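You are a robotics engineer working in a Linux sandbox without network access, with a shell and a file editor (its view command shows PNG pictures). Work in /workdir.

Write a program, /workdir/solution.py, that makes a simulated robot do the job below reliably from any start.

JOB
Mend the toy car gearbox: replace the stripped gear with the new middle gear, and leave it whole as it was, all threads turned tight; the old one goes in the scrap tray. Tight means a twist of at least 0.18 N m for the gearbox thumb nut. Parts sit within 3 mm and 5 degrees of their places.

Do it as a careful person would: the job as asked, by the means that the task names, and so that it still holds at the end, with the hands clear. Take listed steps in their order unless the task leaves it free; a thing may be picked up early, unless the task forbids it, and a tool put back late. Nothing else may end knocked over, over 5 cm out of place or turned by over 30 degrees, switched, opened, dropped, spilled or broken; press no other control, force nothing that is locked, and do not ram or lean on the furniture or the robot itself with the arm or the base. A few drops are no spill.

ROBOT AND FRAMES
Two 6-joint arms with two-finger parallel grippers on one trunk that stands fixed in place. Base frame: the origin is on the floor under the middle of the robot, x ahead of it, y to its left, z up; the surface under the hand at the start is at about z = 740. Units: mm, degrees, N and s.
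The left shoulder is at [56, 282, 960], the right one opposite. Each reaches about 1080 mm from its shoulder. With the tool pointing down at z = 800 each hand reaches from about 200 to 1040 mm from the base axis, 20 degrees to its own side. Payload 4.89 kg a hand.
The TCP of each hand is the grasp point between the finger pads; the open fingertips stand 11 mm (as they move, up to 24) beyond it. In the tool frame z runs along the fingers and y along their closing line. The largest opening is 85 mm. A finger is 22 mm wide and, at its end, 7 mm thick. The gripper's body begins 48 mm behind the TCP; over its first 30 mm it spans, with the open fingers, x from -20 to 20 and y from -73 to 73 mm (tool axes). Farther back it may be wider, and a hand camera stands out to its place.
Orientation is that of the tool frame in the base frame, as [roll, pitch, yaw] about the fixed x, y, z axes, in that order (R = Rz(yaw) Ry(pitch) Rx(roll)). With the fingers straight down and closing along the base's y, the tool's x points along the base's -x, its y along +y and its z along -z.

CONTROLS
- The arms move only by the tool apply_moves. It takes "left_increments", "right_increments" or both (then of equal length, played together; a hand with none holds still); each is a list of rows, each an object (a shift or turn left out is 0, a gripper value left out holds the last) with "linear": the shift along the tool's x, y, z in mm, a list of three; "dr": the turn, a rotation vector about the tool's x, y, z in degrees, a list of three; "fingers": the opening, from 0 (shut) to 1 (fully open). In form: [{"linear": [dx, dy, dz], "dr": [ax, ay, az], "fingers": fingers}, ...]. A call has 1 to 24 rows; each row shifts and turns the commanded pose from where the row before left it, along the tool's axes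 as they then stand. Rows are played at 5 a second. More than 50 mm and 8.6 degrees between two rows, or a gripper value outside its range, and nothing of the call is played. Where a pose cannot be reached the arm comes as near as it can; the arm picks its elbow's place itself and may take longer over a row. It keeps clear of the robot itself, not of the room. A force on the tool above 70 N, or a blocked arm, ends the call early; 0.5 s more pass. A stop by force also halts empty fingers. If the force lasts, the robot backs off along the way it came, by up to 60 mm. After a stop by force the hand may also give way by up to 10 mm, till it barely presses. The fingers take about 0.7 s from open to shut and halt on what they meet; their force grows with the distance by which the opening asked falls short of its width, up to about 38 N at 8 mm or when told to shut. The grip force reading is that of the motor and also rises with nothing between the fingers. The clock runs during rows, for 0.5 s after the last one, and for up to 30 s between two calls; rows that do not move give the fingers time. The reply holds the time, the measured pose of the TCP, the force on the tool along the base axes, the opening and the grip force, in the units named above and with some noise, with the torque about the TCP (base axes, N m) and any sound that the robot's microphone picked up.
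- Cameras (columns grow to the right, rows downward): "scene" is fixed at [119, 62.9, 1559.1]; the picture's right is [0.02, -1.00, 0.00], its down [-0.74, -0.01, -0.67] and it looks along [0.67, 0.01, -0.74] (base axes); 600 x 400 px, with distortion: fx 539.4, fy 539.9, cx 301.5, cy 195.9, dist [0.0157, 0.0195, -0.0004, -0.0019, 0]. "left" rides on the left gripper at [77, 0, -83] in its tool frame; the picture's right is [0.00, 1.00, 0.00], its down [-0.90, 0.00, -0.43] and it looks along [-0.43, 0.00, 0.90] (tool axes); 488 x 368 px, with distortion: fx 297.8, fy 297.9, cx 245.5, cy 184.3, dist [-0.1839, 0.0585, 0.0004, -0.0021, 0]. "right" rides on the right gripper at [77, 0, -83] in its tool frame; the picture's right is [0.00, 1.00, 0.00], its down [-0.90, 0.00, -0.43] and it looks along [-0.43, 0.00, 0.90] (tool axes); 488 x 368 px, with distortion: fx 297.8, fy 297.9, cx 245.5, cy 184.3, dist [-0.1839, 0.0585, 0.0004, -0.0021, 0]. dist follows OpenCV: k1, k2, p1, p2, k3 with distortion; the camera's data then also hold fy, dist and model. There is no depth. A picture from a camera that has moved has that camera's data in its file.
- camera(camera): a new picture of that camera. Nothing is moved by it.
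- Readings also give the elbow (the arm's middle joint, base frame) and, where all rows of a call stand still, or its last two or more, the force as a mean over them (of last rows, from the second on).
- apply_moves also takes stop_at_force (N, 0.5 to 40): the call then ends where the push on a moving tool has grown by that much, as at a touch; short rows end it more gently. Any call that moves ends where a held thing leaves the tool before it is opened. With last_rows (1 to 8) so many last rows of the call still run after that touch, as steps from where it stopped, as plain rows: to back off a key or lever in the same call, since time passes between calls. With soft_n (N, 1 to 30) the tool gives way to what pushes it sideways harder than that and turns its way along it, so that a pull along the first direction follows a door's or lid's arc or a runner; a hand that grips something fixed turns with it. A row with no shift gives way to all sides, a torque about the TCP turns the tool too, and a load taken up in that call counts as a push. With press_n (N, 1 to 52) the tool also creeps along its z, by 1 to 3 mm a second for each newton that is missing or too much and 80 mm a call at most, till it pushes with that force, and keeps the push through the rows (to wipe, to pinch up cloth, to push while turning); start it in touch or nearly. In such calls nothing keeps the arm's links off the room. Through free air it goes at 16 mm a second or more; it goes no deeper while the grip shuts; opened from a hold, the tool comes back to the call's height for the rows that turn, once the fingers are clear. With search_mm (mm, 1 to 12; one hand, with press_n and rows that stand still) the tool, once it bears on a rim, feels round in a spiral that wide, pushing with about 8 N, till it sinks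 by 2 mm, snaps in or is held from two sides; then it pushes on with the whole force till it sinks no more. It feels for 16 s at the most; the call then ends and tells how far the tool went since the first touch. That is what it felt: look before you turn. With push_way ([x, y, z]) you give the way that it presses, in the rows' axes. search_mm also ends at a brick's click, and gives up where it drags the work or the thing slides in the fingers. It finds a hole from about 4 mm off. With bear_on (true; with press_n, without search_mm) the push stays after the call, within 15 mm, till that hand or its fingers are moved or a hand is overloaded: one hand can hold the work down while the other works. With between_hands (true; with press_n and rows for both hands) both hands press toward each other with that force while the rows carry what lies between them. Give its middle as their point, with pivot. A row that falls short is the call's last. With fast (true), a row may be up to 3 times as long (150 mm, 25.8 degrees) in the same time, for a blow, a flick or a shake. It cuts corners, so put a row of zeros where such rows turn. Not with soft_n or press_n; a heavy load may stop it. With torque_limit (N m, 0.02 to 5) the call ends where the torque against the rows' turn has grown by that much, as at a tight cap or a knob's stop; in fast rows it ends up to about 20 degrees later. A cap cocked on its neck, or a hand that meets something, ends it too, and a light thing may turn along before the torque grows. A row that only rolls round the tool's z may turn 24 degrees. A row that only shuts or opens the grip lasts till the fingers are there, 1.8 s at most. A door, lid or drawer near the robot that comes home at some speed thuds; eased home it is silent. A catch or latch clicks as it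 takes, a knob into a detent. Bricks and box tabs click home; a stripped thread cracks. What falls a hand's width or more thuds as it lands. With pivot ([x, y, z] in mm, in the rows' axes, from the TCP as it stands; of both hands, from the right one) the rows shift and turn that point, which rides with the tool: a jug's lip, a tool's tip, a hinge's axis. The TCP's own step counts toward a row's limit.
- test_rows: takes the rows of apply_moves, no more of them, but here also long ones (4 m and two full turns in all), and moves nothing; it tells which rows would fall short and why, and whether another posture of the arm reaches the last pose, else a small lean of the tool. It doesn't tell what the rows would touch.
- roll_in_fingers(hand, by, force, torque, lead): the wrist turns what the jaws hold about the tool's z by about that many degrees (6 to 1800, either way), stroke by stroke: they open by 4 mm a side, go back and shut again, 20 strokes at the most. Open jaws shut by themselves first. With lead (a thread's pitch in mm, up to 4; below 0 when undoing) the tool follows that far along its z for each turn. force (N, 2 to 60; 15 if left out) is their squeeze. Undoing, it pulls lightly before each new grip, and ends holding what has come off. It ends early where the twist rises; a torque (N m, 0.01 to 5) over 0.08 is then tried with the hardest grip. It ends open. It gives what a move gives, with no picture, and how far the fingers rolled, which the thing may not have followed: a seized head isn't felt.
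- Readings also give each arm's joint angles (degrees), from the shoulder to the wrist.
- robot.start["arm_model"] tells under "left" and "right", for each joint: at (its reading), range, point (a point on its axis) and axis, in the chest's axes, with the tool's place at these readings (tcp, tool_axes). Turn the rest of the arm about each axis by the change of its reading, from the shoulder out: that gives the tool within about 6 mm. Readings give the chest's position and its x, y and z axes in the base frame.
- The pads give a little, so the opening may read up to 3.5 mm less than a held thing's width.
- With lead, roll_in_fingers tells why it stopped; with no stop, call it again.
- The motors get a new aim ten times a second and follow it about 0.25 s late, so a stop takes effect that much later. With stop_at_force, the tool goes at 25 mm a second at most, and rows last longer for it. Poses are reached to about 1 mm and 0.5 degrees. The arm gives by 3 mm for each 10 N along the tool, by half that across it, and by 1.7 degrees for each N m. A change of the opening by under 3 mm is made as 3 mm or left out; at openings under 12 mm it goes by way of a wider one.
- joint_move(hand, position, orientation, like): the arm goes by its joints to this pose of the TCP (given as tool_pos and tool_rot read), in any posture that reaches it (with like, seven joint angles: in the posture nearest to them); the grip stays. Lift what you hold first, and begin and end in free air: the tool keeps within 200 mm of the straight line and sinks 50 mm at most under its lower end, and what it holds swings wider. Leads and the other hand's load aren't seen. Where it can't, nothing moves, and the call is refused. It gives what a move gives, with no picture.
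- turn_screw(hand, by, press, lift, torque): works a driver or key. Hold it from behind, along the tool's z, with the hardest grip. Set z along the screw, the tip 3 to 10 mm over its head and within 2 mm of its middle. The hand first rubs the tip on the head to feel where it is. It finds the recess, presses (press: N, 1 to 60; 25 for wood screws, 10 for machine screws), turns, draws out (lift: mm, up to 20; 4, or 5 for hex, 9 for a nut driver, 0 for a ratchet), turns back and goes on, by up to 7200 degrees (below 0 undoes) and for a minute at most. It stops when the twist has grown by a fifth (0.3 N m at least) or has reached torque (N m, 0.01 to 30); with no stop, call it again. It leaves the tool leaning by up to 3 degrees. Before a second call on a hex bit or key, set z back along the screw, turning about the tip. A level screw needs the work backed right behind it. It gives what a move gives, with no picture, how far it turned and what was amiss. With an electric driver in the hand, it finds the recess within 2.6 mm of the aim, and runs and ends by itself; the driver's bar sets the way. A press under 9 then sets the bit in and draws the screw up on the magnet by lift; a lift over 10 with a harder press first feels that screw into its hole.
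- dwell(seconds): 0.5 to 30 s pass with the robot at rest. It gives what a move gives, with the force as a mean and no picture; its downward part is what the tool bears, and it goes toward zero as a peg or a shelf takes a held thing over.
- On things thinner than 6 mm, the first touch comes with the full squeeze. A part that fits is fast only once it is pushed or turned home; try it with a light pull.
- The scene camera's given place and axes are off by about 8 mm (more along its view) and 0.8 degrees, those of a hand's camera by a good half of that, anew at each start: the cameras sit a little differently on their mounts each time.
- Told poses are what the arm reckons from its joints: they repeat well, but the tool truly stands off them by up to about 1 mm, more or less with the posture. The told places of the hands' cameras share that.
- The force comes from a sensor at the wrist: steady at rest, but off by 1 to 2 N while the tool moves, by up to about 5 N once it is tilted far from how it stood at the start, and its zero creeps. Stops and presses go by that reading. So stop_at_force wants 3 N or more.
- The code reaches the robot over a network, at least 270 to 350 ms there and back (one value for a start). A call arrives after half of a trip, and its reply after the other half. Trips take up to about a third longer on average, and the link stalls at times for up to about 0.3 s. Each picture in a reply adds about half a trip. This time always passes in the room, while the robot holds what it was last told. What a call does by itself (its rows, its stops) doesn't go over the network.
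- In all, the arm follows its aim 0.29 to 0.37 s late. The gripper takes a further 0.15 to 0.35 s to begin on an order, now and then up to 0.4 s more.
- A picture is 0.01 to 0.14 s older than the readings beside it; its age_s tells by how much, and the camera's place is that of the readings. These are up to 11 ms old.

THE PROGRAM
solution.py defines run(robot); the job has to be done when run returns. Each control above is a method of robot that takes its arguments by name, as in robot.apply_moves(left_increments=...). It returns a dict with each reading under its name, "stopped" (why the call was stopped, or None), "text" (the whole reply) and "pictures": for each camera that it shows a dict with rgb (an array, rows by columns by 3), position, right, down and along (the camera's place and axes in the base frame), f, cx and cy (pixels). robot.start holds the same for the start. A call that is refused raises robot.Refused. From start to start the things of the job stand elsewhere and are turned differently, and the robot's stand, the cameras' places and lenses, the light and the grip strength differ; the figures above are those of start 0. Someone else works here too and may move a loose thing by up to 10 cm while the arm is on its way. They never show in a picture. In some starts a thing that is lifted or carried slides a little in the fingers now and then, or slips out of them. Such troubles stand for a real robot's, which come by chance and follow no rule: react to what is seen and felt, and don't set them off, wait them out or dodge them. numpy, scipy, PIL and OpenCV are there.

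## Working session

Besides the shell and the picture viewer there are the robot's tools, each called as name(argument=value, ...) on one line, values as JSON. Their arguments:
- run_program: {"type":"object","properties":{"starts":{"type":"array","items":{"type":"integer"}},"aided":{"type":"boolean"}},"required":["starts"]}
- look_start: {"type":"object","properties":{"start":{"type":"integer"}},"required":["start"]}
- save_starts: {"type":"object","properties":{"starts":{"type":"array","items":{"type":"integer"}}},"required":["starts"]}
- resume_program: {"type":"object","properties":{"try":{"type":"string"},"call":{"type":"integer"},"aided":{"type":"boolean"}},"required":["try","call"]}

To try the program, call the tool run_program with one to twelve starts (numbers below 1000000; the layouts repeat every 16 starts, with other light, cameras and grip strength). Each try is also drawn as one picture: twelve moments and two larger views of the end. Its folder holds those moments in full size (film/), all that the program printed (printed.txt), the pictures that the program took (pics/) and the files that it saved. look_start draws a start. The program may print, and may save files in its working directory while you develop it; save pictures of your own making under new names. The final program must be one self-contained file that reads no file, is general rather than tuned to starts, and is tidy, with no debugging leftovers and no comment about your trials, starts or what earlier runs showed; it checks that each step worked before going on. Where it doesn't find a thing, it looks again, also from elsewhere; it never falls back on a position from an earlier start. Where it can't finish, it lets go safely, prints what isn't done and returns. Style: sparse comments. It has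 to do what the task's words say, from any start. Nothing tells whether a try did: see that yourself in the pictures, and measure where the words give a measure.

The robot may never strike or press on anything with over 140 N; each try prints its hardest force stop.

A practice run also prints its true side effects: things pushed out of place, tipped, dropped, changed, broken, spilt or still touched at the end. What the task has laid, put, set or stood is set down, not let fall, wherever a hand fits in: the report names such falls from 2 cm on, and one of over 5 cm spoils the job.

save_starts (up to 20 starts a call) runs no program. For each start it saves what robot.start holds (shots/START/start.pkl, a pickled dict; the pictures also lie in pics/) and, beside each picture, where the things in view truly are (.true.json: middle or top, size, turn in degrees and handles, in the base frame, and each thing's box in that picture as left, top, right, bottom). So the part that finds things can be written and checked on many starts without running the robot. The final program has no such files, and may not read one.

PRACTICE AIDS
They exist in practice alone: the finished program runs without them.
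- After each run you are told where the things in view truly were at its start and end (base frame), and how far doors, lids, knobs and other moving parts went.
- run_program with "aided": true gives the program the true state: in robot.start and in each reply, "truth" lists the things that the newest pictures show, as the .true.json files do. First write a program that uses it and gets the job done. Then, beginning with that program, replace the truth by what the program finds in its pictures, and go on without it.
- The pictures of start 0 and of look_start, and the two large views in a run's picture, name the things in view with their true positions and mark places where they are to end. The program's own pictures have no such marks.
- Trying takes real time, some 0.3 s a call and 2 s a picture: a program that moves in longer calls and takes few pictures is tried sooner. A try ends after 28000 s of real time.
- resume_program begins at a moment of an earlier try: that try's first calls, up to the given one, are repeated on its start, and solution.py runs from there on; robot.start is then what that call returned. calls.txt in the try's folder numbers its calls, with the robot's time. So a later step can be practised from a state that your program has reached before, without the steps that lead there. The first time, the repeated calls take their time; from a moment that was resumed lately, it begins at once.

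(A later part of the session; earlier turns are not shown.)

```bash
cd /workdir; cat src/a_head.py src/b_hand.py src/f_bench.py
```

```text
"""Replace the stripped middle gear of the toy car gearbox. Units: mm, degrees, N."""
from dataclasses import dataclass

import cv2
import numpy as np
from scipy import ndimage
from scipy.spatial.transform import Rotation

TABLE = 740.0
UP = np.array([0.0, 0.0, 1.0])


class Trouble(Exception):
    """The job cannot go on."""


class Setback(Exception):
    """A step failed and can be tried again."""


def wrap(angle, period=360.0):
    return (angle + period / 2) % period - period / 2


def way(yaw):
    yaw = np.radians(yaw)
    return np.stack([np.cos(yaw), np.sin(yaw)], -1)


def turned(rotvec):
    return Rotation.from_rotvec(rotvec, degrees=True).as_matrix()


def rotvec(axes):
    return Rotation.from_matrix(axes).as_rotvec(degrees=True)


def down(yaw):
    """Axes of a tool that points down, with its camera toward yaw."""
    c, s = way(yaw)
    return np.array([[c, s, 0], [s, -c, 0], [0, 0, -1.0]])


def lean_of(axes):
    """The turn that takes the upright onto the line of these axes' z."""
    z = axes[:, 2] * (1 if axes[2, 2] >= 0 else -1)
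    return np.degrees(np.cross(UP, z) / np.sinc(np.arccos(min(z[2], 1)) / np.pi))


def yaw_of(axes):
    x, y, _ = turned(-lean_of(axes)) @ axes[:, 0]
    return np.degrees(np.arctan2(y, x))


def at(xy, z):
    xy = np.asarray(xy, float)[..., :2]
    return np.concatenate([xy, np.broadcast_to(np.asarray(z, float)[..., None], xy.shape[:-1] + (1,))], -1)


def apart(a, b):
    return np.linalg.norm(np.asarray(a)[..., :2] - np.asarray(b)[..., :2], axis=-1)


@dataclass
class Pose:
    """A frame, or a stack of frames."""
    origin: np.ndarray
    axes: np.ndarray

    @staticmethod
    def flat(xy, yaw, z=TABLE):
        return Pose(at(xy, z), turned(UP * yaw))

    @property
    def yaw(self):
        return yaw_of(self.axes)

    @property
    def tilt(self):
        return np.degrees(np.arccos(np.clip(self.axes[2, 2], -1, 1)))

    def place(self, points):
        return np.asarray(points, float) @ self.axes.swapaxes(-1, -2) + (self.origin[:, None] if self.origin.ndim > 1 else self.origin)

    def inverse(self):
        return Pose(-self.origin @ self.axes, self.axes.T)

    def __matmul__(self, other):
        return Pose(self.place(other.origin), self.axes @ other.axes)



# ---------------------------------------------------------------- arms

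UPPER_ARM, FOREARM, WRIST_ASIDE, WRIST_OUT, WRIST_UP, SHOULDER_Z = 425.0, 392.0, 134.0, 100.0, 242.0, 960.0
WRIST_RANGE = 168.0
STRETCH = 45.0  # reach gained by leaning the tool outward
DIRECTIONS = np.arange(-120, 121, 2.0)
FULL_GAP = 85.0
HOVER = 42.0
GIVE = np.array([0.15, 0.15, 0.3])  # mm per N


class Hand:
    """One arm, pointing down. Rows add to the commanded pose, so that pose is tracked here."""

    def __init__(self, robot, name):
        self.robot, self.name, self.reply = robot, name, robot.start
        self.side = 1 if name == 'left' else -1
        self.base = np.array(robot.start['arm_model'][name]['point'][0][:2], float)
        self.aim, self.aim_axes = self.pose.origin, self.pose.axes
        self.lean = np.zeros(3)
        self.limits = np.full(len(DIRECTIONS), 1000.0)  # reach in each direction that keeps the elbow off tall things
        self.mount = np.zeros(6)  # how the camera sits off its told place
        self.calibrated = False
        self.load = None
        self.idle_force = np.zeros(3)

    def read(self, key):
        return np.array(self.reply[f'{self.name}_{key}'], float)

    @property
    def pose(self):
        return Pose(self.read('tool_pos'), Rotation.from_euler('xyz', self.read('tool_rot'), degrees=True).as_matrix())

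    @property
    def yaw(self):
        return yaw_of(self.aim_axes)

    @property
    def gap(self):
        return float(self.read('finger_gap'))

    @property
    def force(self):
        return self.read('mean force' if f'{self.name}_mean force' in self.reply else 'wrist_force')

    @property
    def push(self):
        """How hard the tool presses down; negative while it pulls up."""
        return self.force[2] - self.idle_force[2]

    @property
    def twist(self):
        return self.read('ft_torque')[2]

    def heading(self, point):
        """Direction of the arm's plane when the tool is at point."""
        d = np.asarray(point)[..., :2] - self.base
        aside = np.arcsin(np.minimum(WRIST_ASIDE / np.linalg.norm(d, axis=-1), 1))
        return np.degrees(np.arctan2(d[..., 1], d[..., 0]) + self.side * aside)

    def wrist(self, point, yaw):
        return wrap(yaw - 180 - self.heading(point))

    def wrist_yaw(self, point, wrist):
        return self.heading(point) + 180 + wrist

    def radius(self, point):
        """How far from its base the arm holds the tool upright, at the point's height and in its direction."""
        out = np.sqrt((UPPER_ARM + FOREARM - 8) ** 2 - (point[..., 2] + WRIST_UP - SHOULDER_Z) ** 2)
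        direction = np.degrees(np.arctan2(point[..., 1] - self.base[1], point[..., 0] - self.base[0]))
        return np.minimum(np.hypot(out + WRIST_OUT, WRIST_ASIDE), np.interp(direction, DIRECTIONS, self.limits))

    def spare(self, point, z=830.0):
        """Reach to spare at point; negative where it is too far or too near."""
        r = apart(point, self.base)
        return np.minimum(self.radius(at(point, z)) - r, r - 300)

    def within_reach(self, point, stretch=0.0):
        d = point[:2] - self.base
        return at(self.base + d * min(1, (self.radius(point) + stretch) / np.linalg.norm(d)), point[2])

    def lean_at(self, point):
        """The tool's lean at point: the one asked for, and outward where the arm is too short."""
        under_wrist = at(point + turned(self.lean) @ UP * WRIST_UP, point[2])
        short = max(apart(under_wrist, self.base) - self.radius(under_wrist) - 3, 0)
        return self.lean + np.cross(at(way(self.heading(point)), 0), UP) * np.degrees(short / WRIST_UP)

    def pose_at(self, point, yaw):
        return Pose(point, turned(self.lean_at(point)) @ down(yaw))

    def underside(self, tool):
        """Points along the bottom of the upper arm, and of the forearm and wrist, for this pose of the tool."""
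        bend = tool.place([0, 0, -WRIST_UP])
        ahead = at(way(self.heading(bend)), 0)
        inward = self.side * np.cross(ahead, UP)
        shoulder = at(self.base, SHOULDER_Z)
        out, up = (bend - shoulder) @ ahead - WRIST_OUT, bend[2] - SHOULDER_Z
        far = np.hypot(out, up)
        rise = np.arctan2(up, out) + np.arccos(min((UPPER_ARM ** 2 + far ** 2 - FOREARM ** 2) / (2 * UPPER_ARM * far), 1))
        elbow = shoulder + UPPER_ARM * (np.cos(rise) * ahead + np.sin(rise) * UP)
        wrist = shoulder + out * ahead + up * UP
        upper = np.vstack([np.linspace(shoulder, elbow, 24) + 138 * inward, np.linspace(elbow, elbow + 138 * inward, 5)])
        lower = np.vstack([np.linspace(elbow, wrist, 20), np.linspace(wrist, wrist + WRIST_ASIDE * inward, 5)])
        belly = [-UP] + [0.9 * d - 0.55 * UP for d in (ahead, -ahead, inward, -inward)]
        return [np.vstack([axis + radius * d for d in belly]) for axis, radius in ((upper, 88), (lower, 58))]

    def play(self, rows, **options):
        """Play rows in as few calls as possible. Returns why the arm stopped early, if it did."""
        for first in range(0, len(rows), 24):
            chunk = rows[first:first + 24]
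            self.reply = self.robot.apply_moves(**{f'{self.name}_increments': chunk}, **options)
            self.track(chunk)
            if self.load and self.gap < 0.6 * self.load.width:
                part = self.unload()
                part.astray = True
                raise Setback(f'the {part.name} slipped out of the fingers')
            if self.reply['stopped']:
                return self.reply['stopped']
        return None

    def unload(self):
        part, self.load = self.load, None
        pose, part.grip = self.pose @ part.grip, None
        part.pose = Pose.flat(pose.origin, pose.yaw)
        return part

    def track(self, rows):
        position, axes = self.pose.origin - GIVE * (self.force - self.idle_force), self.pose.axes
        path = [(self.aim, self.aim_axes)]
        for row in rows:
            p, r = path[-1]
            shift, turn = np.array(row.get('linear', [0, 0, 0])), np.array(row.get('dr', [0, 0, 0]))
            shares = np.linspace(0, 1, 41)[1:] if self.reply['stopped'] else [1]
            path += [(p + r @ shift * k, r @ turned(turn * k)) for k in shares]
        p, r = path[-1]
        if self.reply['stopped']:
            p, r = min(path, key=lambda q: np.linalg.norm(q[0] - position) + np.linalg.norm(rotvec(q[1].T @ axes)))
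        shift, turn = position - p, rotvec(r.T @ axes)
        self.aim = p + shift * (1 if np.linalg.norm(shift) > 2.5 else 0.2)
        self.aim_axes = r @ turned(turn * (1 if np.linalg.norm(turn) > 2.5 else 0.2))

    def go(self, *stops, step=40.0, gap=None, still=1, **options):
        """Straight lines through stops, each a (point, yaw)."""
        p, r, rows = self.aim, self.aim_axes, []
        first = np.r_[p, self.wrist_yaw(p, self.wrist(p, self.yaw)), lean_of(r)]
        for point, yaw in stops:
            wrist = np.clip(self.wrist(point, yaw), -WRIST_RANGE - 4, WRIST_RANGE + 4)
            last = np.r_[point, self.wrist_yaw(point, wrist), self.lean_at(point)]
            n = int(np.ceil(max(np.linalg.norm((last - first)[:3]) / step, np.linalg.norm((last - first)[3:]) / 8, 1e-3)))
            for stop in np.linspace(first, last, n + 1)[1:]:
                q, axes = stop[:3], turned(stop[4:]) @ down(stop[3])
                rows.append({'linear': (r.T @ (q - p)).tolist(), 'dr': rotvec(r.T @ axes).tolist()})
                p, r = q, axes
            first = last
        if gap is not None:
            rows[0]['fingers'] = gap / FULL_GAP
        return self.play(rows + [{}] * still, **options)

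    def shift(self, by, **options):
        return self.go((self.aim + by, self.yaw), **options)

    def feel(self, by, step=2.0):
        """Shift by that much, or till something is touched. An early stop can be noise, so it has to repeat."""
        goal = self.aim + by
        for _ in range(2):
            stopped = self.go((goal, self.yaw), step=step, still=2, stop_at_force=4)
            if not stopped or np.linalg.norm(goal - self.aim) < 8:
                break
        return stopped

    def steer(self, grip, target):
        """Bring what sits at grip in the tool's frame over the target pose, correcting by the readings."""
        for gain in (1, 1, 0.6):
            now = self.pose @ grip
            turn = wrap(target.yaw - now.yaw)
            if apart(now.origin, target.origin) < 0.35 and abs(turn) < 0.3:
                break
            aim = at(target.origin + turned(UP * turn) @ (self.aim - now.origin), self.aim[2])
            self.go((self.aim + gain * (aim - self.aim), self.yaw + gain * turn), step=10)

    def look(self):
        return View(self, self.robot.camera(camera=self.name)['pictures'][self.name])

    def fingers(self, gap):
        self.play([{'fingers': gap / FULL_GAP}, {}, {}])

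    def release(self, gap):
        self.fingers(gap)
        self.shift(UP * HOVER, step=15)


def roll_rows(angle, step=24.0):
    """Rows that turn the tool clockwise as seen from above."""
    n = int(np.ceil(abs(angle) / step))
    return [{'dr': [0, 0, float(angle / n)]} for _ in range(n)]

# ---------------------------------------------------------------- the table and what stands on it

@dataclass(eq=False)
class Part:
    name: str
    model: Model
    blocks: list  # (outline, height) of its bulk; the first is its footprint
    handle: tuple = (0, 0, 0)  # where the TCP goes, in its own frame
    width: float = 0.0  # between the pads
    opening: float = FULL_GAP
    turns: tuple = (0,)  # the tool's yaws, against its own, at which it is taken
    liked: tuple = None  # the tool's yaw to try after a failed grip, and its period
    pose: Pose = None
    grip: Pose = None  # its pose in the tool's frame while it is held
    first_grip: Pose = None  # the same when it was lifted
    seat: np.ndarray = None  # its place in the gearbox
    seated: bool = False
    astray: bool = False  # not known to lie level where pose says
    undone: float = 0.0  # a nut's turn from its seat

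    @property
    def footprint(self):
        outline = self.blocks[0][0]
        return np.vstack([Edge.along(outline * k, '', 0, spacing=8).points for k in (1, 0.75, 0.5, 0.25)])

    @property
    def corners(self):
        return np.vstack([at(outline, z) for outline, height in self.blocks[:1] for z in (0, height)])

    def grip_at(self, turn):
        return Pose(np.array(self.handle, float), down(turn)).inverse()

    def held_by(self, hand):
        """Its pose in the tool's frame, once the shutting fingers have centred it."""
        grip = hand.pose.inverse() @ self.pose
        grip.origin[1] -= grip.place(self.handle)[1]
        return grip


CELL = 4.0
CELLS = np.stack(np.meshgrid(np.arange(100, 1200, CELL), np.arange(-700, 700, CELL), indexing='ij'), -1)
CLUTTER_HEIGHT = 80.0
CAMERA_AND_BODY = np.vstack([at(grid([55, 78, 100], [-22, 0, 22]), -58), at(grid([-20, 20], [-73, -45, 0, 45, 73]), -48),
                             at(grid([-65], [-25, 25]), -85), at(circle(48, n=12), -90)])


def cells_of(points):
    index = np.round((points[..., :2] - CELLS[0, 0]) / CELL).astype(int)
    return tuple(np.moveaxis(np.clip(index, 0, np.array(CELLS.shape[:2]) - 1), -1, 0))


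def covered(pose, outline, margin=0.0):
    mask = np.zeros(CELLS.shape[:2], np.uint8)
    cv2.fillConvexPoly(mask, np.stack(cells_of(pose.place(at(outline, 0)))[::-1], -1).astype(np.int32), 1)
    return ndimage.distance_transform_edt(mask == 0) * CELL <= margin if margin else mask > 0


class Bench:
    """Where the table is bare and how high things stand on it."""

    def __init__(self, views, parts, leaflet):
        self.parts = parts
        wood, seen = np.zeros((2, *CELLS.shape[:2]))
        for view in views:
            value, shown = view.sample(view.colours['wood'], view.project(at(CELLS, TABLE)))
            wood, seen = wood + value * shown, seen + shown
        movable = np.any([covered(part.pose, part.blocks[0][0], 18) for part in parts if part.pose], 0)
        self.bare = (wood > 0.45 * seen) | movable
        self.fixed = np.where((wood > 0.7) | movable, TABLE, TABLE + CLUTTER_HEIGHT)
        if leaflet:
            x, y, _ = np.moveaxis(leaflet.inverse().place(at(CELLS, TABLE)), -1, 0)
            under = (abs(x) < LEAFLET_WIDTH / 2 + 14) & (y > -10) & (y < 205)
            self.fixed[under] = TABLE + np.minimum((y[under] + 10) / LEAFLET_LEAN, LEAFLET_HEIGHT)
            self.bare &= ~under

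    def standing(self, without=()):
        return [part for part in self.parts if part.pose and not part.grip and part not in without]

    def heights(self, without=()):
        heights = self.fixed.copy()
        for part in self.standing(without):
            for outline, height in part.blocks:
                mask = covered(part.pose, outline)
                heights[mask] = np.maximum(heights[mask], part.pose.origin[2] + height)
        return ndimage.maximum_filter(heights, 3)

    def lowest(self, hand, stops, gaps, without=()):
        """For each (point, yaw), the TCP height at which hand, arm or load would touch something."""
        heights = self.heights(without)
        shape = [CAMERA_AND_BODY, *(link for gap in np.atleast_1d(gaps) for link in finger_links(gap))]
        if hand.load:
            shape.append(hand.load.grip.place(at(hand.load.footprint, 0)))
        shape, lows = np.vstack(shape), []
        for point, yaw in stops:
            tool = hand.pose_at(point, yaw)
            points = np.vstack([tool.place(shape), hand.underside(tool)[1]])
            lows.append(point[2] + (heights[cells_of(points)] - points[:, 2]).max())
        return np.array(lows)

    def reach_limits(self, hand):
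        """How far out the hand can go in each direction before its elbow sinks onto something tall."""
        tops, limits = ndimage.maximum_filter(self.fixed, 5), []
        for direction in DIRECTIONS:
            for radius in range(924, 700, -6):
                upper = hand.underside(Pose(at(hand.base + radius * way(direction), TABLE + 30), down(0)))[0]
                if (upper[:, 2] - tops[cells_of(upper)]).min() > 12:
                    break
            limits.append(radius)
        return ndimage.minimum_filter1d(limits, 3)

    def room(self, without=()):
        """Distance from each cell to the nearest thing or edge."""
        free = self.bare.copy()
        for part in self.standing(without):
            free &= ~covered(part.pose, part.blocks[0][0])
        return ndimage.distance_transform_edt(free) * CELL

    def places_for(self, part):
        """The cells where the part can be, leaving out where its twin is."""
        places = self.bare.copy()
        for other in self.standing([part]):
            if other.model is part.model:
                places &= apart(CELLS, other.pose.origin) > 16
        return places
```

```bash
cd /workdir; sed -n 280,338p src/g_job.py; cat src/c_view.py src/e_fit.py; cat src/y_hooks.py src/z_debug.py
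```

```text
            if part is self.cover:
                self.look_past_load(hand)
            yaw = target.yaw + hand.yaw - (Pose(hand.aim, hand.aim_axes) @ part.grip).yaw
            offset = hand.pose_at(target.place(part.handle), yaw).axes @ part.grip.origin
            if self.travel(hand, target.origin - offset + UP * above, yaw, leg=3 if part is self.cover else None):
                return
        raise Setback(f'the {part.name} cannot be brought there')

    def touch_down(self, hand, target):
        """Lower the load onto the target pose. Returns how far above it the load came to rest."""
        def above():
            return (hand.pose @ hand.load.grip).origin[2] - target.origin[2]
        hand.feel(-UP * (above() + 5))
        return above()

    def free_spot(self, hands, part, near, yaws):
        """A pose on the bare table, near that point, where the hands can put the part and take it again."""
        room = self.bench.room([part])
        if part.model is NUT and self.cover.seated:
            kept = self.free_spot(hands, self.cover, self.box.pose.origin, self.box.pose.yaw + steps(90, 15))
            room = np.minimum(room, ndimage.distance_transform_edt(~covered(kept, self.cover.blocks[0][0])) * CELL)
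        places = CELLS[::2, ::2][room[::2, ::2] > 20]
        lanes = np.vstack([np.linspace(self.box.pose.origin, other.pose.origin, 12) for other in (self.new, self.tray)])
        off_lane = ndimage.distance_transform_edt(~np.any([apart(CELLS, point) < 10 for point in lanes], 0)) * CELL
        options = []
        for yaw in yaws:
            axes = turned(UP * yaw)[:2, :2]
            under = cells_of(places[:, None] + part.footprint @ axes.T)
            margin, lane = room[under].min(1), off_lane[under].min(1)
            spare = np.min([hand.spare(places + axes @ part.handle[:2], 850) for hand in hands], 0)
            cost = (apart(places, near) + abs(yaw - np.median(yaws)) + 5 * np.maximum(38 - margin, 0)
                    + 1.5 * np.maximum(35 - lane, 0) + 2 * np.maximum(40 - spare, 0) + 1e6 * ((margin < 15) | (spare < 0)))
            options += [(cost[k], Pose.flat(places[k], yaw)) for k in np.argsort(cost)[:60:4] if cost[k] < 1e6]
        for _, pose in sorted(options, key=lambda option: option[0]):
            tool = pose @ (part.grip or part.grip_at(0)).inverse()
            if (abs(hands[0].wrist(tool.origin, tool.yaw)) < WRIST_RANGE - 10
                    and self.bench.lowest(hands[0], [(tool.origin, tool.yaw)], part.opening, [part])[0] < tool.origin[2] + 25):
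                return pose
        raise Trouble(f'no room on the table for the {part.name}')

    def set_aside(self, hand, *other_hands, turn=0):
        """Put the load on the table, where those hands reach it too."""
        part = hand.load
        turns = turn + (steps(180, 15) if part is self.cover else steps(90, 45))
        for attempt in range(3):
            now = hand.pose @ part.grip
            target = self.free_spot([hand, *other_hands], part, now.origin, now.yaw + turns)
            self.bring(hand, target, 14)
            if self.touch_down(hand, target) < 15 or attempt == 2:
                return self.let_go(hand)
            self.bench.bare &= ~covered(target, part.blocks[0][0])
            hand.shift(UP * 15)

    def fetch(self, part, goal):
        """Take the part with a hand that also reaches goal, passing it over the table if need be."""
        handle = part.pose.place(part.handle)
        hand, giver = self.hand_for(goal, handle), self.hand_for(handle)
        if hand.spare(handle) < 0 and giver is not hand:
            self.take_hold(giver, part)

# ---------------------------------------------------------------- pictures

WOOD = np.array([195.0, 160.0, 117.0])
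SHADES = dict(dark=(-1.5, 0, 1.3), white=(0, 0.3, 0.7), yellow=(0, 1, -1), red=(1, -1, 0), blue=(-0.7, 0, 0.7),
              grey=(-1, 0, 1), khaki=(-2.5, 4, 0))


def finger_links(gap):
    """Points on the edges of the fingers' links, in the tool's frame."""
    tip, inner = 24.5 - 13.5 * (gap / FULL_GAP) ** 2.6, gap / 2
    links = [[(11, inner, tip), (11, inner + 8, tip), (11, inner, tip - 40), (11, inner + 11, tip - 40)],
             [(13, inner, tip - 38), (13, inner + 16, tip - 38), (14, inner, tip - 60), (14, inner + 28, tip - 52)],
             [(15, inner + 10, tip - 48), (15, inner + 26, tip - 48), (15, 70, -58), (15, 10, -60)]]
    return [np.array([(sx * x, side * y, z) for x, y, z in link for sx in (-1, 0, 1)]) for link in links for side in (-1, 1)]


def ramp(value, low, high):
    return np.clip((value - low) / (high - low), 0, 1)


class View:
    """A hand camera's picture, with its colours balanced on the table's wood and the fingers masked out."""

    def __init__(self, hand, picture):
        self.hand = hand
        u, _, v = np.linalg.svd(np.array([picture['right'], picture['down'], picture['along']], float).T)
        self.told = np.array(picture['position'], float), u @ v
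        self.focal = np.array([picture['f'], picture.get('fy', picture['f'])], float)
        self.middle = np.array([picture['cx'], picture['cy']], float)
        self.dist = np.array(picture.get('dist', np.zeros(5)), float)
        self.tool = hand.pose
        rgb = cv2.GaussianBlur(np.asarray(picture['rgb'], np.float32), (0, 0), 0.6) + 4
        self.clear = np.ones(rgb.shape[:2], np.uint8)
        for link in finger_links(hand.gap):
            self.hide(self.tool.place(link), 3 if hand.calibrated else 16)
        r, g, b = np.log(rgb).transpose(2, 0, 1)
        wood = (self.clear > 0) & (abs(r - g - 0.2) < 0.13) & (abs(g - b - 0.32) < 0.13) & (g > 4.3)
        self.rgb = rgb * (WOOD / np.median(rgb[wood], 0)).astype(np.float32) if wood.mean() > 0.03 else rgb
        self.colours = self.classify(self.rgb)
        self.shades = {name: self.rgb @ np.float32(mix) for name, mix in SHADES.items()}

    def hide(self, corners, margin):
        hull = cv2.convexHull(np.clip(self.project(corners, widest=np.inf), -2000, 2000).round().astype(np.int32))
        cv2.fillConvexPoly(self.clear, hull, 0)
        cv2.polylines(self.clear, [hull], True, 0, 2 * margin)

    @staticmethod
    def classify(rgb):
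        r, g, b = np.log(rgb).transpose(2, 0, 1)
        warm, light = r - b, rgb.sum(2) / WOOD.sum()
        plain = ramp(abs(warm), 0.34, 0.2)
        red, yellow = ramp(r - g, 0.4, 0.6), ramp(g - b, 0.5, 0.66) * ramp(r - g, 0.42, 0.3)
        wood = ramp(warm, 0.2, 0.32) * ramp(r - g, 0.02, 0.1) * ramp(light, 0.35, 0.5) * (1 - red) * (1 - yellow)
        colours = dict(red=red, yellow=yellow, wood=wood, plain=plain, blue=ramp(warm, -0.3, -0.5),
                       khaki=ramp(0.47 * (g - b) - (r - g), -0.02, 0.02) * ramp(warm, 0.2, 0.35) * (1 - yellow),
                       white=plain * ramp(light, 0.8, 1.1), paper=plain * ramp(light, 0.6, 0.9),
                       dark=ramp(light, 0.75, 0.55) * ramp(abs(warm), 0.6, 0.4))
        return {name: image.astype(np.float32) for name, image in colours.items()}

    def camera(self, nudge=0.0):
        centre, axes = self.told
        mount = self.hand.mount + nudge
        return centre + axes @ mount[:3], axes @ turned(mount[3:])

    def project(self, points, nudge=0.0, widest=2.5):
        centre, axes = self.camera(nudge)
        local = (points - centre) @ axes
        x, y = np.moveaxis(local[..., :2] / np.maximum(local[..., 2:], 1.0), -1, 0)
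        outside = x * x + y * y > widest
        k1, k2, p1, p2, k3 = self.dist
        r2 = np.minimum(x * x + y * y, 2.5)
        k = 1 + r2 * (k1 + r2 * (k2 + r2 * k3))
        bent = np.stack([x * k + 2 * p1 * x * y + p2 * (r2 + 2 * x * x),
                         y * k + p1 * (r2 + 2 * y * y) + 2 * p2 * x * y], -1)
        return np.where(outside[..., None], -1e4, bent * self.focal + self.middle)

    def sample(self, image, pixels):
        """The image's values at the pixels, and which of them show the scene."""
        where = np.moveaxis(pixels[..., ::-1], -1, 0)
        return ndimage.map_coordinates(image, where, order=1), ndimage.map_coordinates(self.clear, where, order=0) > 0


# ---------------------------------------------------------------- finding things

def colour_map(views, colour, points):
    """From -1 (not this colour) to 1 at each point; near 0 where no view shows it."""
    total, count = 0.0, 0.2
    for view in views:
        value, seen = view.sample(view.colours[colour], view.project(points))
        total, count = total + (2 * value - 1) * seen, count + seen
    return total / count


def search(views, model, middle, span, cell, yaws, z=TABLE, allowed=None):
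    """The flat pose within span of middle whose patches match best, and its score (1 at most)."""
    n = np.ceil(np.broadcast_to(span, 2) / cell).astype(int)
    pad = int(max(apart(points, (0, 0)).max() for *_, points in model.patches) / cell) + 2
    cells = np.stack(np.meshgrid(*(middle[k] + cell * np.arange(-n[k] - pad, n[k] + pad + 1) for k in (0, 1)), indexing='ij'), -1)
    maps = {key: colour_map(views, key[0], at(cells, z + key[1])).astype(np.float32)
            for key in {(colour, height) for colour, _, height, _ in model.patches}}
    places = cells[pad:-pad, pad:-pad]
    barred = 0 if allowed is None else 9 * ~allowed[cells_of(places)]
    found = None, -np.inf
    for yaw in yaws:
        score = np.zeros(places.shape[:2], np.float32)
        for colour, weight, height, points in model.patches:
            for i, j in np.round(points @ turned(UP * yaw)[:2, :2].T / cell).astype(int) + pad:
                score += maps[colour, height][i:i + score.shape[0], j:j + score.shape[1]] * (weight / len(points))
        score = ndimage.uniform_filter(score, 3) / sum(abs(patch[1]) for patch in model.patches) - barred
        peak = np.unravel_index(score.argmax(), score.shape)
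        if score[peak] > found[1]:
            found = Pose.flat(places[peak], yaw, z), float(score[peak])
    return found


def nudged(pose, change, frame=None):
    """The pose shifted along and turned about the axes of frame, which by default stands upright at its origin."""
    frame = frame or Pose(pose.origin, np.eye(3))
    local, turn = frame.inverse() @ pose, turned(change[..., 3:6])
    return Pose(frame.place(change[..., :3] + turn @ local.origin), frame.axes @ turn @ local.axes)


def spread(x=0, y=0, z=0, roll=0, pitch=0, yaw=0):
    """All combinations of these changes."""
    return np.stack(np.meshgrid(x, y, z, roll, pitch, yaw), -1).reshape(-1, 6).astype(float)


def steps(half, step):
    return np.arange(-half, half + 1e-6, step)


def best(measure, views, model, pose, changes, frame=None):
    """Of the changed poses, the one that does best by the measure, and its score."""
    poses = nudged(pose, changes, frame)
    scores = measure(views, model, pose, poses)
    return Pose(poses.origin[scores.argmax()], poses.axes[scores.argmax()]), scores.max()


def likeness(views, model, _, poses):
    """How well the patches match."""
    return sum(weight * colour_map(views, colour, poses.place(at(points, height))).mean(1)
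               for colour, weight, height, points in model.patches) / sum(abs(patch[1]) for patch in model.patches)


def contrast(views, model, middle, poses):
    """How strongly the outline stands out, for poses near the middle one."""
    scores = 0.0
    for view in views:
        for shade, points, tangents in outline(view, model, middle):
            outward = across(view, middle, points, tangents)[1] * 1.3
            pixels = view.project(poses.place(points))
            (inside, a), (outside, b) = (view.sample(view.shades[shade], pixels + k * outward) for k in (-1, 1))
            scores = scores + (np.tanh((inside - outside) / 25) * a * b).sum(1)
    return scores


def outline(view, model, pose):
    eye = pose.inverse().place(view.camera()[0])
    found = []
    for edge in model.edges:
        points, tangents = edge.seen_from(eye)
        shown = np.ones(len(points), bool)
        for height in model.motor:
            sight = points + (eye - points) * ((height - points[:, 2:]) / (eye[2] - points[:, 2:]))
            shown &= apart(sight, MOTOR) > 21
        found.append((edge.shade, points[shown], tangents[shown]))
    return found


def across(view, pose, points, tangents):
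    """Pixels of outline points and the outward directions there."""
    pixels = view.project(pose.place(points))
    dx, dy = (view.project(pose.place(points + 0.2 * tangents)) - pixels).T
    return pixels, np.stack([-dy, dx], -1) / np.maximum(np.hypot(dx, dy), 1e-9)[:, None]


def edges_near(view, model, pose, reach):
    """For each visible outline point: the point, its outward direction, the pixel of its edge and that edge's weight."""
    offsets = np.arange(-reach - 1.5, reach + 1.6, 0.5)
    found = []
    for shade, points, tangents in outline(view, model, pose):
        pixels, outward = across(view, pose, points, tangents)
        values, seen = view.sample(view.shades[shade], pixels[:, None] + outward[:, None] * offsets[:, None])
        drop = values[:, :-4] - values[:, 4:]
        peak = (drop * np.exp(-0.5 * (offsets[2:-2] / reach) ** 2))[:, 1:-1].argmax(1) + 1
        a, b, c = (drop[np.arange(len(drop)), peak + k] for k in (-1, 0, 1))
        offset = offsets[peak + 2] + 0.5 * np.clip((a - c) / np.minimum(2 * (a - 2 * b + c), -1e-6), -1, 1)
        parts = points, outward, pixels + outward * offset[:, None], ramp(b, 4, 22)
        found.append([part[seen.all(1)] for part in parts])
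    return [np.concatenate(parts) for parts in zip(*found)]


def fit(views, model, pose, freedom=(20, 20, 0, 0, 0, 20), frame=None, reaches=(2.5, 2), mount=(0,) * 6):
    """Pull the model's outline onto the pictures' edges. freedom and mount tell how far the pose and the camera's mount
    may be off. Returns the pose and the share of the visible outline that fits, in the direction where that is least."""
    sigma = np.array([*freedom, *mount], float)
    free, x = np.flatnonzero(sigma), np.zeros(12)
    hand, given, share = views[0].hand, views[0].hand.mount, 0.0
    for reach in reaches:
        found = [edges_near(view, model, nudged(pose, x, frame), reach) for view in views]
        strength = np.concatenate([f[3] for f in found])
        if len(strength) < 20:
            return pose, 0.0

        def misses(x):
            moved, nudge = nudged(pose, x, frame), given + x[6:] - hand.mount
            return np.concatenate([((view.project(moved.place(points), nudge) - pixels) * outward).sum(1)
                                   for view, (points, outward, pixels, _) in zip(views, found)])

        slopes = np.stack([(misses(x + 0.01 * np.eye(12)[k]) - misses(x)) / 0.01 for k in free], 1)
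        for scale in (reach, reach / 2, reach / 4):
            miss = misses(x)
            weighted = slopes.T * (0.3 * strength / (1 + (miss / scale) ** 2) ** 2)
            x[free] -= np.linalg.solve(weighted @ slopes + np.diag(sigma[free] ** -2), weighted @ miss + x[free] / sigma[free] ** 2)
        shifts, good = slopes[:, :2], strength * (abs(misses(x)) < 1.1)
        share = np.linalg.eigvals(np.linalg.solve(shifts.T @ shifts + np.eye(2), shifts.T * good @ shifts)).real.min()
        hand.mount = given + x[6:]
    return nudged(pose, x, frame), float(share)


def refine(views, model, pose):
    """Fit a level pose that is known to a few mm."""
    if model.edges[0].shade in ('dark', 'grey'):
        return fit(views, model, pose, reaches=(8, 5, 3, 2))
    spins = steps(TOOTH / 2, TOOTH / 8) if model.period else 0
    pose = best(contrast, views, model, pose, spread(steps(3, 0.75), steps(3, 0.75), yaw=spins))[0]
    if model.period > TOOTH:
        pose = fit(views, model, pose, reaches=(2,))[0]
        pose = best(contrast, views, model, pose, spread(yaw=np.arange(-7, 7) * TOOTH))[0]
    return fit(views, model, pose, (20, 20, 0, 0, 0, 20 if model.period else 0))


def tumble(views, model, pose):
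    """Let a level pose rise, sink and lean till the patches match best."""
    five = steps(2, 1)
    changes = spread(2 * five, 2 * five, 4 * five, 9 * five, 9 * five, steps(4, 4) if model.period == 360 else 0)
    for scale in (1, 1, 0.5, 0.25):
        pose, score = best(likeness, views, model, pose, changes * scale)
    return pose, score


def on_its_side(views, near):
    """The pose of a nut that lies on its side, on the table or on the cover, and its score."""
    lying, score = max((search(views, LYING_NUT, near, 12, 1, np.arange(0, 360, 6), z) for z in (TABLE, TABLE + 45)),
                       key=lambda hit: hit[1])
    return lying @ Pose(12.4 * UP, turned([0, 90, 0])) @ Pose(-NUT_MIDDLE, np.eye(3)), score


# ======== development hooks (not part of the final program)
import random
INJECT = @INJECT@
def _p(p): return '(%.1f %.1f %.1f y%.1f t%.1f)' % (*p.origin, p.yaw, p.tilt) if p is not None else None
_names = {id(v): k for k, v in list(globals().items()) if isinstance(v, Model)}
def _hook(name, show):
    f = globals()[name]
    def g(*a, **k):
        r = f(*a, **k); SPY.note('   ', name, show(a, k, r)); return r
    globals()[name] = g
_hook('fit', lambda a, k, r: '%s %s -> %s share %.2f' % (_names.get(id(a[1])), _p(a[2]), _p(r[0]), r[1]))
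_hook('search', lambda a, k, r: '%s -> %s score %.2f' % (_names.get(id(a[1])), _p(r[0]), r[1]))
_hook('tumble', lambda a, k, r: '%s %s -> %s score %.2f' % (_names.get(id(a[1])), _p(a[2]), _p(r[0]), r[1]))
def _method(name):
    f = getattr(Job, name)
    def g(self, *a, **k):
        tag = name + ' ' + ' '.join(getattr(x, 'name', '') for x in a if hasattr(x, 'name'))
        SPY.note('>>', tag); old, SPY.tag = SPY.tag, ('calib' if name == 'calibrate' else tag); SPY.job = self
        try:
            r = f(self, *a, **k)
            if name == 'touch_down': SPY.note('    above %.1f' % r)
            return r
        except (Setback, Trouble) as e:
            if not getattr(e, 'told', 0): SPY.note('!!', name, repr(e)); e.told = 1
            raise
        finally: SPY.tag = old
    setattr(Job, name, g)
for _n in ('survey', 'calibrate', 'look_about', 'inspect', 'take_hold', 'lift', 'set_aside', 'unscrew', 'run_down', 'tighten', 'scrap', 'put_in', 'install', 'let_go', 'touch_down', 'tidy', 'put_back', 'stand_up', 'recover'):
    if hasattr(Job, _n): _method(_n)
_lk = Hand.look
def _lk2(self):
    v = _lk(self); SPY.shots[-1].update(mount=self.mount.copy(), calibrated=self.calibrated)
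    if self.load: SPY.shots[-1].update(held=self.load.name, grip=(self.load.grip.origin.copy(), self.load.grip.axes.copy()))
    if hasattr(SPY, 'job'): SPY.shots[-1].update(parts=[(p.name, p.pose and (p.pose.origin.copy(), p.pose.axes.copy()), p.seated, p.astray) for p in SPY.job.parts])
    return v
Hand.look = _lk2
_tr = Job.travel
def _tr2(self, hand, *a, **k):
    SPY.carry = hand if hand.load else None
    try: return _tr(self, hand, *a, **k)
    finally: SPY.carry = None
Job.travel = _tr2


# ======== development wrapper (not part of the final program)
import pickle, time, traceback
class _Spy:
    def __init__(s, robot):
        s.r = robot; s.start = robot.start; s.Refused = robot.Refused; s.shots = []; s.last = robot.start; s.n = 0; s.truth = robot.start.get('truth'); s.tag = ''
        s.log = open('log.txt', 'w'); s.carry = None; s.drops = {}; s.rng = random.Random(int(np.sum(robot.start['pictures']['left']['rgb'], dtype=np.int64)) + @SEED@ if robot.start.get('pictures') else 0)
        for c in robot.start.get('pictures') or ():
            s.shots.append(dict(n=0, tag='start', cam=c, pic=robot.start['pictures'][c], truth=robot.start.get('truth'), read={k: v for k, v in robot.start.items() if k not in ('pictures', 'truth', 'text')}))
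    def key(s): return id(s.carry.load), s.job.new.seated
    def near_box(s, rows):
        p, r, out = s.carry.aim, s.carry.aim_axes, []
        for k, row in enumerate(rows[:22]):
            p = p + r @ np.array(row.get('linear', [0, 0, 0])); r = r @ turned(np.array(row.get('dr', [0, 0, 0])))
            x, y, _ = s.job.box.pose.inverse().place((Pose(p, r) @ s.carry.load.grip).origin); m = 60 if s.carry.load.name == 'cover' else 20
            if abs(x) < 89 + m and abs(y) < 52 + m: out.append(k)
        return out or [0]
    def note(s, *a):
        print(*a, file=s.log); s.log.flush()
    def camera(s, camera):
        r = s.r.camera(camera=camera); s.n += 1; s.truth = r.get('truth')
        s.shots.append(dict(n=s.n, tag=s.tag, cam=camera, pic=r['pictures'][camera], truth=r.get('truth'), read={k: v for k, v in s.last.items() if k not in ('pictures', 'truth', 'text')}))
        s.note(s.n, 'camera', camera, ['%s %d %d %d y%d t%d' % (t['name'].replace('gearbox ', '').replace('thumb ', '')[:5], *t['centre'], t['yaw'], t.get('tilt') or 0) for t in (s.truth or []) if 'centre' in t and any(k in t['name'] for k in ('base', 'dle gear', 'ped gear', 've gear', 'nut', 'cover', 'tray'))])
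        return r
    def apply_moves(s, **kw):
        h = 'left' if 'left_increments' in kw else 'right'
        rows = kw[h + '_increments']; drop = s.carry and '@PART@' in s.carry.load.name and not s.tag.startswith('stand_up') and len(rows) > 4 and s.drops.get(s.key(), 0) < 1 and s.rng.random() < INJECT / 4
        if s.carry and s.carry.load.name == 'cover' and '@PART@' in 'cover':
            drop = False
            if s.drops.get(s.key(), 0) < 1 and s.rng.random() < INJECT / 4:
                s.drops[s.key()] = 1; s.note('## inject cover slide'); s.n += 1
                s.r.apply_moves(**{h + '_increments': [{'fingers': 41 / 85}, {'fingers': 0}, {}]})
        if drop:
            k = s.rng.randrange(0, min(len(rows) - 1, 22)) if s.rng.random() < 0.4 else s.rng.choice(s.near_box(rows)); s.drops[s.key()] = 1
            cut = [dict(x) for x in (rows + [{}] * 4)[:k + 3]]; cut[k]['fingers'] = (s.carry.gap + 4) / 85; kw = {**kw, h + '_increments': cut}
            s.note('## inject', s.carry.load.name, k, len(rows))
        r = s.r.apply_moves(**kw); s.n += 1
        if drop:
            r = dict(s.r.apply_moves(**{h + '_increments': [{'fingers': 0}, {}]})); s.n += 1; r['stopped'] = 'injected drop'
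        s.last = r
        j = lambda k: ' '.join(str(v) for v in r[h + k])
        extra = [x for x in r['text'].split('\n') if not x.startswith(('left_', 'right_', 'time', 'chest', 'left joints', 'right joints', 'stopped'))]
        s.note(s.n, h[0].upper(), r['time'], len(kw[h + '_increments']), 'P', j('_tool_pos'), 'R', j('_tool_rot'), 'F', j('_mean force' if h + '_mean force' in r else '_wrist_force'), 'T', j('_ft_torque'), 'gap', r[h + '_finger_gap'], r[h + '_grasp_force'], (r['stopped'] or '')[:260], extra or '')
        return r
    def __getattr__(s, k): return getattr(s.r, k)
_run = run
def run(robot):
    spy = _Spy(robot); globals()['SPY'] = spy
    try: _run(spy)
    except Exception: traceback.print_exc(); print(traceback.format_exc())
    finally: pickle.dump(spy.shots, open('shots.pkl', 'wb'))
```

```bash
cd /workdir; cat src/d_models.py; cat dev/build.sh dev/exp.sh dev/trace.py; ls; ls tries 2>/dev/null | tail -20
```

```text
# ---------------------------------------------------------------- what the things look like

@dataclass
class Edge:
    """An outline that runs anticlockwise round something that is strong in one shade."""
    points: np.ndarray
    tangents: np.ndarray
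    shade: str
    top: float
    bottom: float

    @staticmethod
    def along(corners, shade, top, bottom=None, spacing=1.5):
        ring = np.vstack([corners, corners[:1]])
        run = np.r_[0, np.cumsum(apart(ring[1:], ring[:-1]))]
        marks = np.linspace(0, run[-1], int(round(run[-1] / spacing)), endpoint=False)
        before, points, after = (np.stack([np.interp(marks + d, run, c, period=run[-1]) for c in ring.T], -1)
                                 for d in (-0.3, 0, 0.3))
        return Edge(points, (after - before) / apart(after, before)[:, None], shade, top, top if bottom is None else bottom)

    def seen_from(self, eye):
        """Points and tangents of the silhouette: a wall that faces the eye ends at its bottom."""
        d = eye[:2] - self.points
        facing = d[:, 0] * self.tangents[:, 1] > d[:, 1] * self.tangents[:, 0]
        return at(self.points, np.where(facing, self.bottom, self.top)), at(self.tangents, 0)


@dataclass
class Model:
    edges: list
    patches: list  # (colour, weight, height, points): where a colour is expected; weight < 0 where it is not
    period: float = 360.0  # the turn after which it looks the same; 0 if it is round
    motor: tuple = ()  # heights at which the motor hides what is behind it


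def circle(radius, centre=(0, 0), n=24):
    return np.array(centre) + radius * way(np.arange(n) * 360 / n)


def oblong(length, width, corner=0.1):
    return np.vstack([np.array([sx * (length / 2 - corner), sy * (width / 2 - corner)]) + corner * way(np.arange(0, 91, 15) + 90 * k)
                      for k, (sx, sy) in enumerate([(1, 1), (-1, 1), (-1, -1), (1, -1)])])


def border(length, width, spacing):
    return Edge.along(oblong(length, width), '', 0, spacing=spacing).points


def grid(xs, ys):
    return np.stack(np.meshgrid(xs, ys, indexing='ij'), -1).reshape(-1, 2)


def toothed(count, flank, phase=0.0):
    """A gear's outline; flank holds (radius, half width) from root to tip."""
    side = [(r, np.degrees(half / r)) for r, half in flank]
    tooth = [(r, -a) for r, a in side] + side[::-1]
    return np.array([r * way(a + phase + 360 * k / count) for k in range(count) for r, a in tooth])


STUDS = np.array([[0, 40.0], [0, -40.0]])
FIRST_PIN, MIDDLE_PIN, DRIVE_PIN, MOTOR = (np.array([x, 0.0]) for x in (-25, 13, 51, -63))
WHEEL_FLANK = [(25.5, 1.9), (28, 1.3), (30, 0.5)]
PINION_FLANK = [(7.5, 1.3), (10, 1.3), (12, 0.4)]
TOOTH = 360 / 28


def wheel(shade):
    return Edge.along(toothed(28, WHEEL_FLANK), shade, 8)


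def pinion(shade):
    return Edge.along(toothed(10, PINION_FLANK, phase=18), shade, 20)


def bore(shade, top, centre=(0, 0), radius=3.0):
    return Edge.along(circle(radius, centre)[::-1], shade, top, spacing=0.8)


def nut_edges(top, centre=(0, 0)):
    return [Edge.along(circle(12.3, centre), 'yellow', top), bore('yellow', top, centre)]


def case(top):
    return Edge.along(oblong(178, 104, 4), 'dark', top, 0, spacing=2.5)


def rings(*radii):
    return np.vstack([circle(radius, n=16) for radius in radii])


def gear_patches(colour):
    return [(colour, 1, 4, rings(16, 23, 27)), (colour, -1, 4, rings(32, 36))]


def case_patches(top):
    return [('dark', 1, top, grid([-82, -35, 25, 82], [-45, -30, 30, 45])), ('dark', -1, top, border(192, 118, 25))]


HUB = ('red', 1, 55, circle(7, DRIVE_PIN, 6))
CLOSED_BOX = Model([case(45), *nut_edges(62, STUDS[0]), *nut_edges(62, STUDS[1])],
                   [('yellow', 1.5, 58, np.vstack([circle(7, stud, 5) for stud in STUDS])), HUB, *case_patches(45)],
                   motor=(55, 70, 85, 99))
COVERED_BOX = Model([case(45), bore('red', 56, DRIVE_PIN)], [HUB, *case_patches(45)], motor=CLOSED_BOX.motor)
OPEN_BOX = Model([case(6)], [('blue', 1, 16, FIRST_PIN + 20 * way(np.arange(90, 271, 20))), *case_patches(6)])
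COVER = Model([case(39), *(bore('white', 39, stud, 3.5) for stud in STUDS)],
              [('dark', 1, 39, grid([-20, 20, 70], [-15, 15])), *case_patches(39)], motor=(49, 64, 79, 93))
NUT = Model(nut_edges(17), [('yellow', 1, 10, rings(7, 11)), ('yellow', -1, 10, rings(16, 20))], 0)
NUT_MIDDLE = 11.5 * UP
LYING_NUT = Model([], [('yellow', weight, z, grid(xs, ys)) for weight, z, xs, ys in (  # on its side, its foot toward -x
    (1, 12.4, [-4, 0, 4], [-11, -6, 6, 11]), (1, 21, [-4, 4], [-7, 0, 7]), (-2, 14, [-12, -9, 9, 12], [-12, -9, 9, 12]),
    (0.6, 14, [-10, -8], [-3, 3]), (-0.6, 14, [8, 10], [-3, 3]))])
NEW_GEAR, OLD_GEAR = (Model([wheel(c), pinion(c), bore(c, 20)], gear_patches(c), 180) for c in ('white', 'khaki'))
DRIVE_GEAR = Model([wheel('red'), bore('red', 28)], gear_patches('red'), TOOTH)
TRAY = Model([Edge.along(oblong(105, 130, 10), 'grey', 22, spacing=3)],
             [('plain', 1, 20, border(88, 113, 20)), ('white', -0.3, 4, border(60, 80, 40)),
              ('wood', 1.5, 14, border(126, 151, 18))], 180)
FAR_GEAR = Model([], [('white', 1, 8, rings(17, 23)), ('white', -1, 8, rings(37)), ('wood', 1, 4, rings(40))])
FAR_BOX = Model([], [('yellow', 1.5, 58, STUDS), ('red', 1, 53, DRIVE_PIN[None]), ('dark', 1, 45, grid([-28, 25, 75], [-25, 25])),
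                     ('dark', -1, 22, border(215, 140, 25))])
LEAFLET_HEIGHT, LEAFLET_LEAN, LEAFLET_WIDTH = 265.0, 0.51, 420.0
LEAFLET = Model([], [(colour, weight, z, grid(xs, [(z or -24) * LEAFLET_LEAN])) for colour, weight, z, xs in (
    ('wood', 1, 0, np.linspace(-200, 200, 13)), ('paper', 1, 12, np.linspace(-200, 200, 14)), ('paper', -0.3, 12, [-224, 224]),
    ('dark', 1, 60, [-175, -150, -125, 35, 55, 80, 125, 150, 180]), ('paper', 0.6, 104, np.linspace(-200, 200, 10)),
    ('blue', 0.3, 184, [-60, -35]), ('red', 0.3, 180, [140, 165]))])

#!/bin/bash
# build.sh final | build.sh [inject probability] [seed]
cd /workdir/src
if [ "$1" = final ]; then cat [a-x]_*.py > ../solution.py; else cat [a-z]_*.py | sed "s/@INJECT@/${1:-0}/; s/@SEED@/${2:-0}/; s/@PART@/${3:-}/" > ../solution.py; fi
cd ..; python3 -c "import solution" && wc -l solution.py
#!/bin/bash
# solution.py = library parts + an experiment file + debug wrapper
cd /workdir/src; cat [a-x]_*.py $1 y_hooks.py z_debug.py | sed "s,@INJECT@,0,; s,@SEED@,0,; s,@PART@,," > ../solution.py; cd ..; python3 -c "import solution" && echo ok
import sys,re
# trace.py RUN PATTERN NTH COUNT : compact log after the NTH match
L=open('/workdir/runs/%s/log.txt'%sys.argv[1]).read().split('\n'); i=[k for k,l in enumerate(L) if re.search(sys.argv[2],l)][int(sys.argv[3])]
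last=None; n=0; tag=''
for l in L[i:]:
    if l.startswith('>>'): tag=l
    if ' camera ' in l:
        s=' '.join(re.findall(r"'((?:base|%s)[^']*)'"%(sys.argv[5] if len(sys.argv)>5 else 'nut'),l))
        if s==last: continue
        last=s; l=l.split()[0]+' CAM '+s
    elif l.startswith('    search') and 'LYING' not in l or l.startswith('    fit'): continue
    elif re.match(r'\d+ [LR] ',l):
        if 'look_about' in tag or 'inspect' in tag: continue
        m=re.match(r'(\d+) (.) \S+ (\d+) P (.*) R (.*) F (.*) T .* gap (\S+) \S+ (.{0,18})',l); l='%s %s n%s P %s R %s F %s g%s %s'%m.groups()
    elif l.startswith(('>> tidy','>> inspect','>> recover')): continue
    print(l[:150]); n+=1
    if n>=int(sys.argv[4]): break
dev
pics
runs
shots
solution.py
src
start0
```

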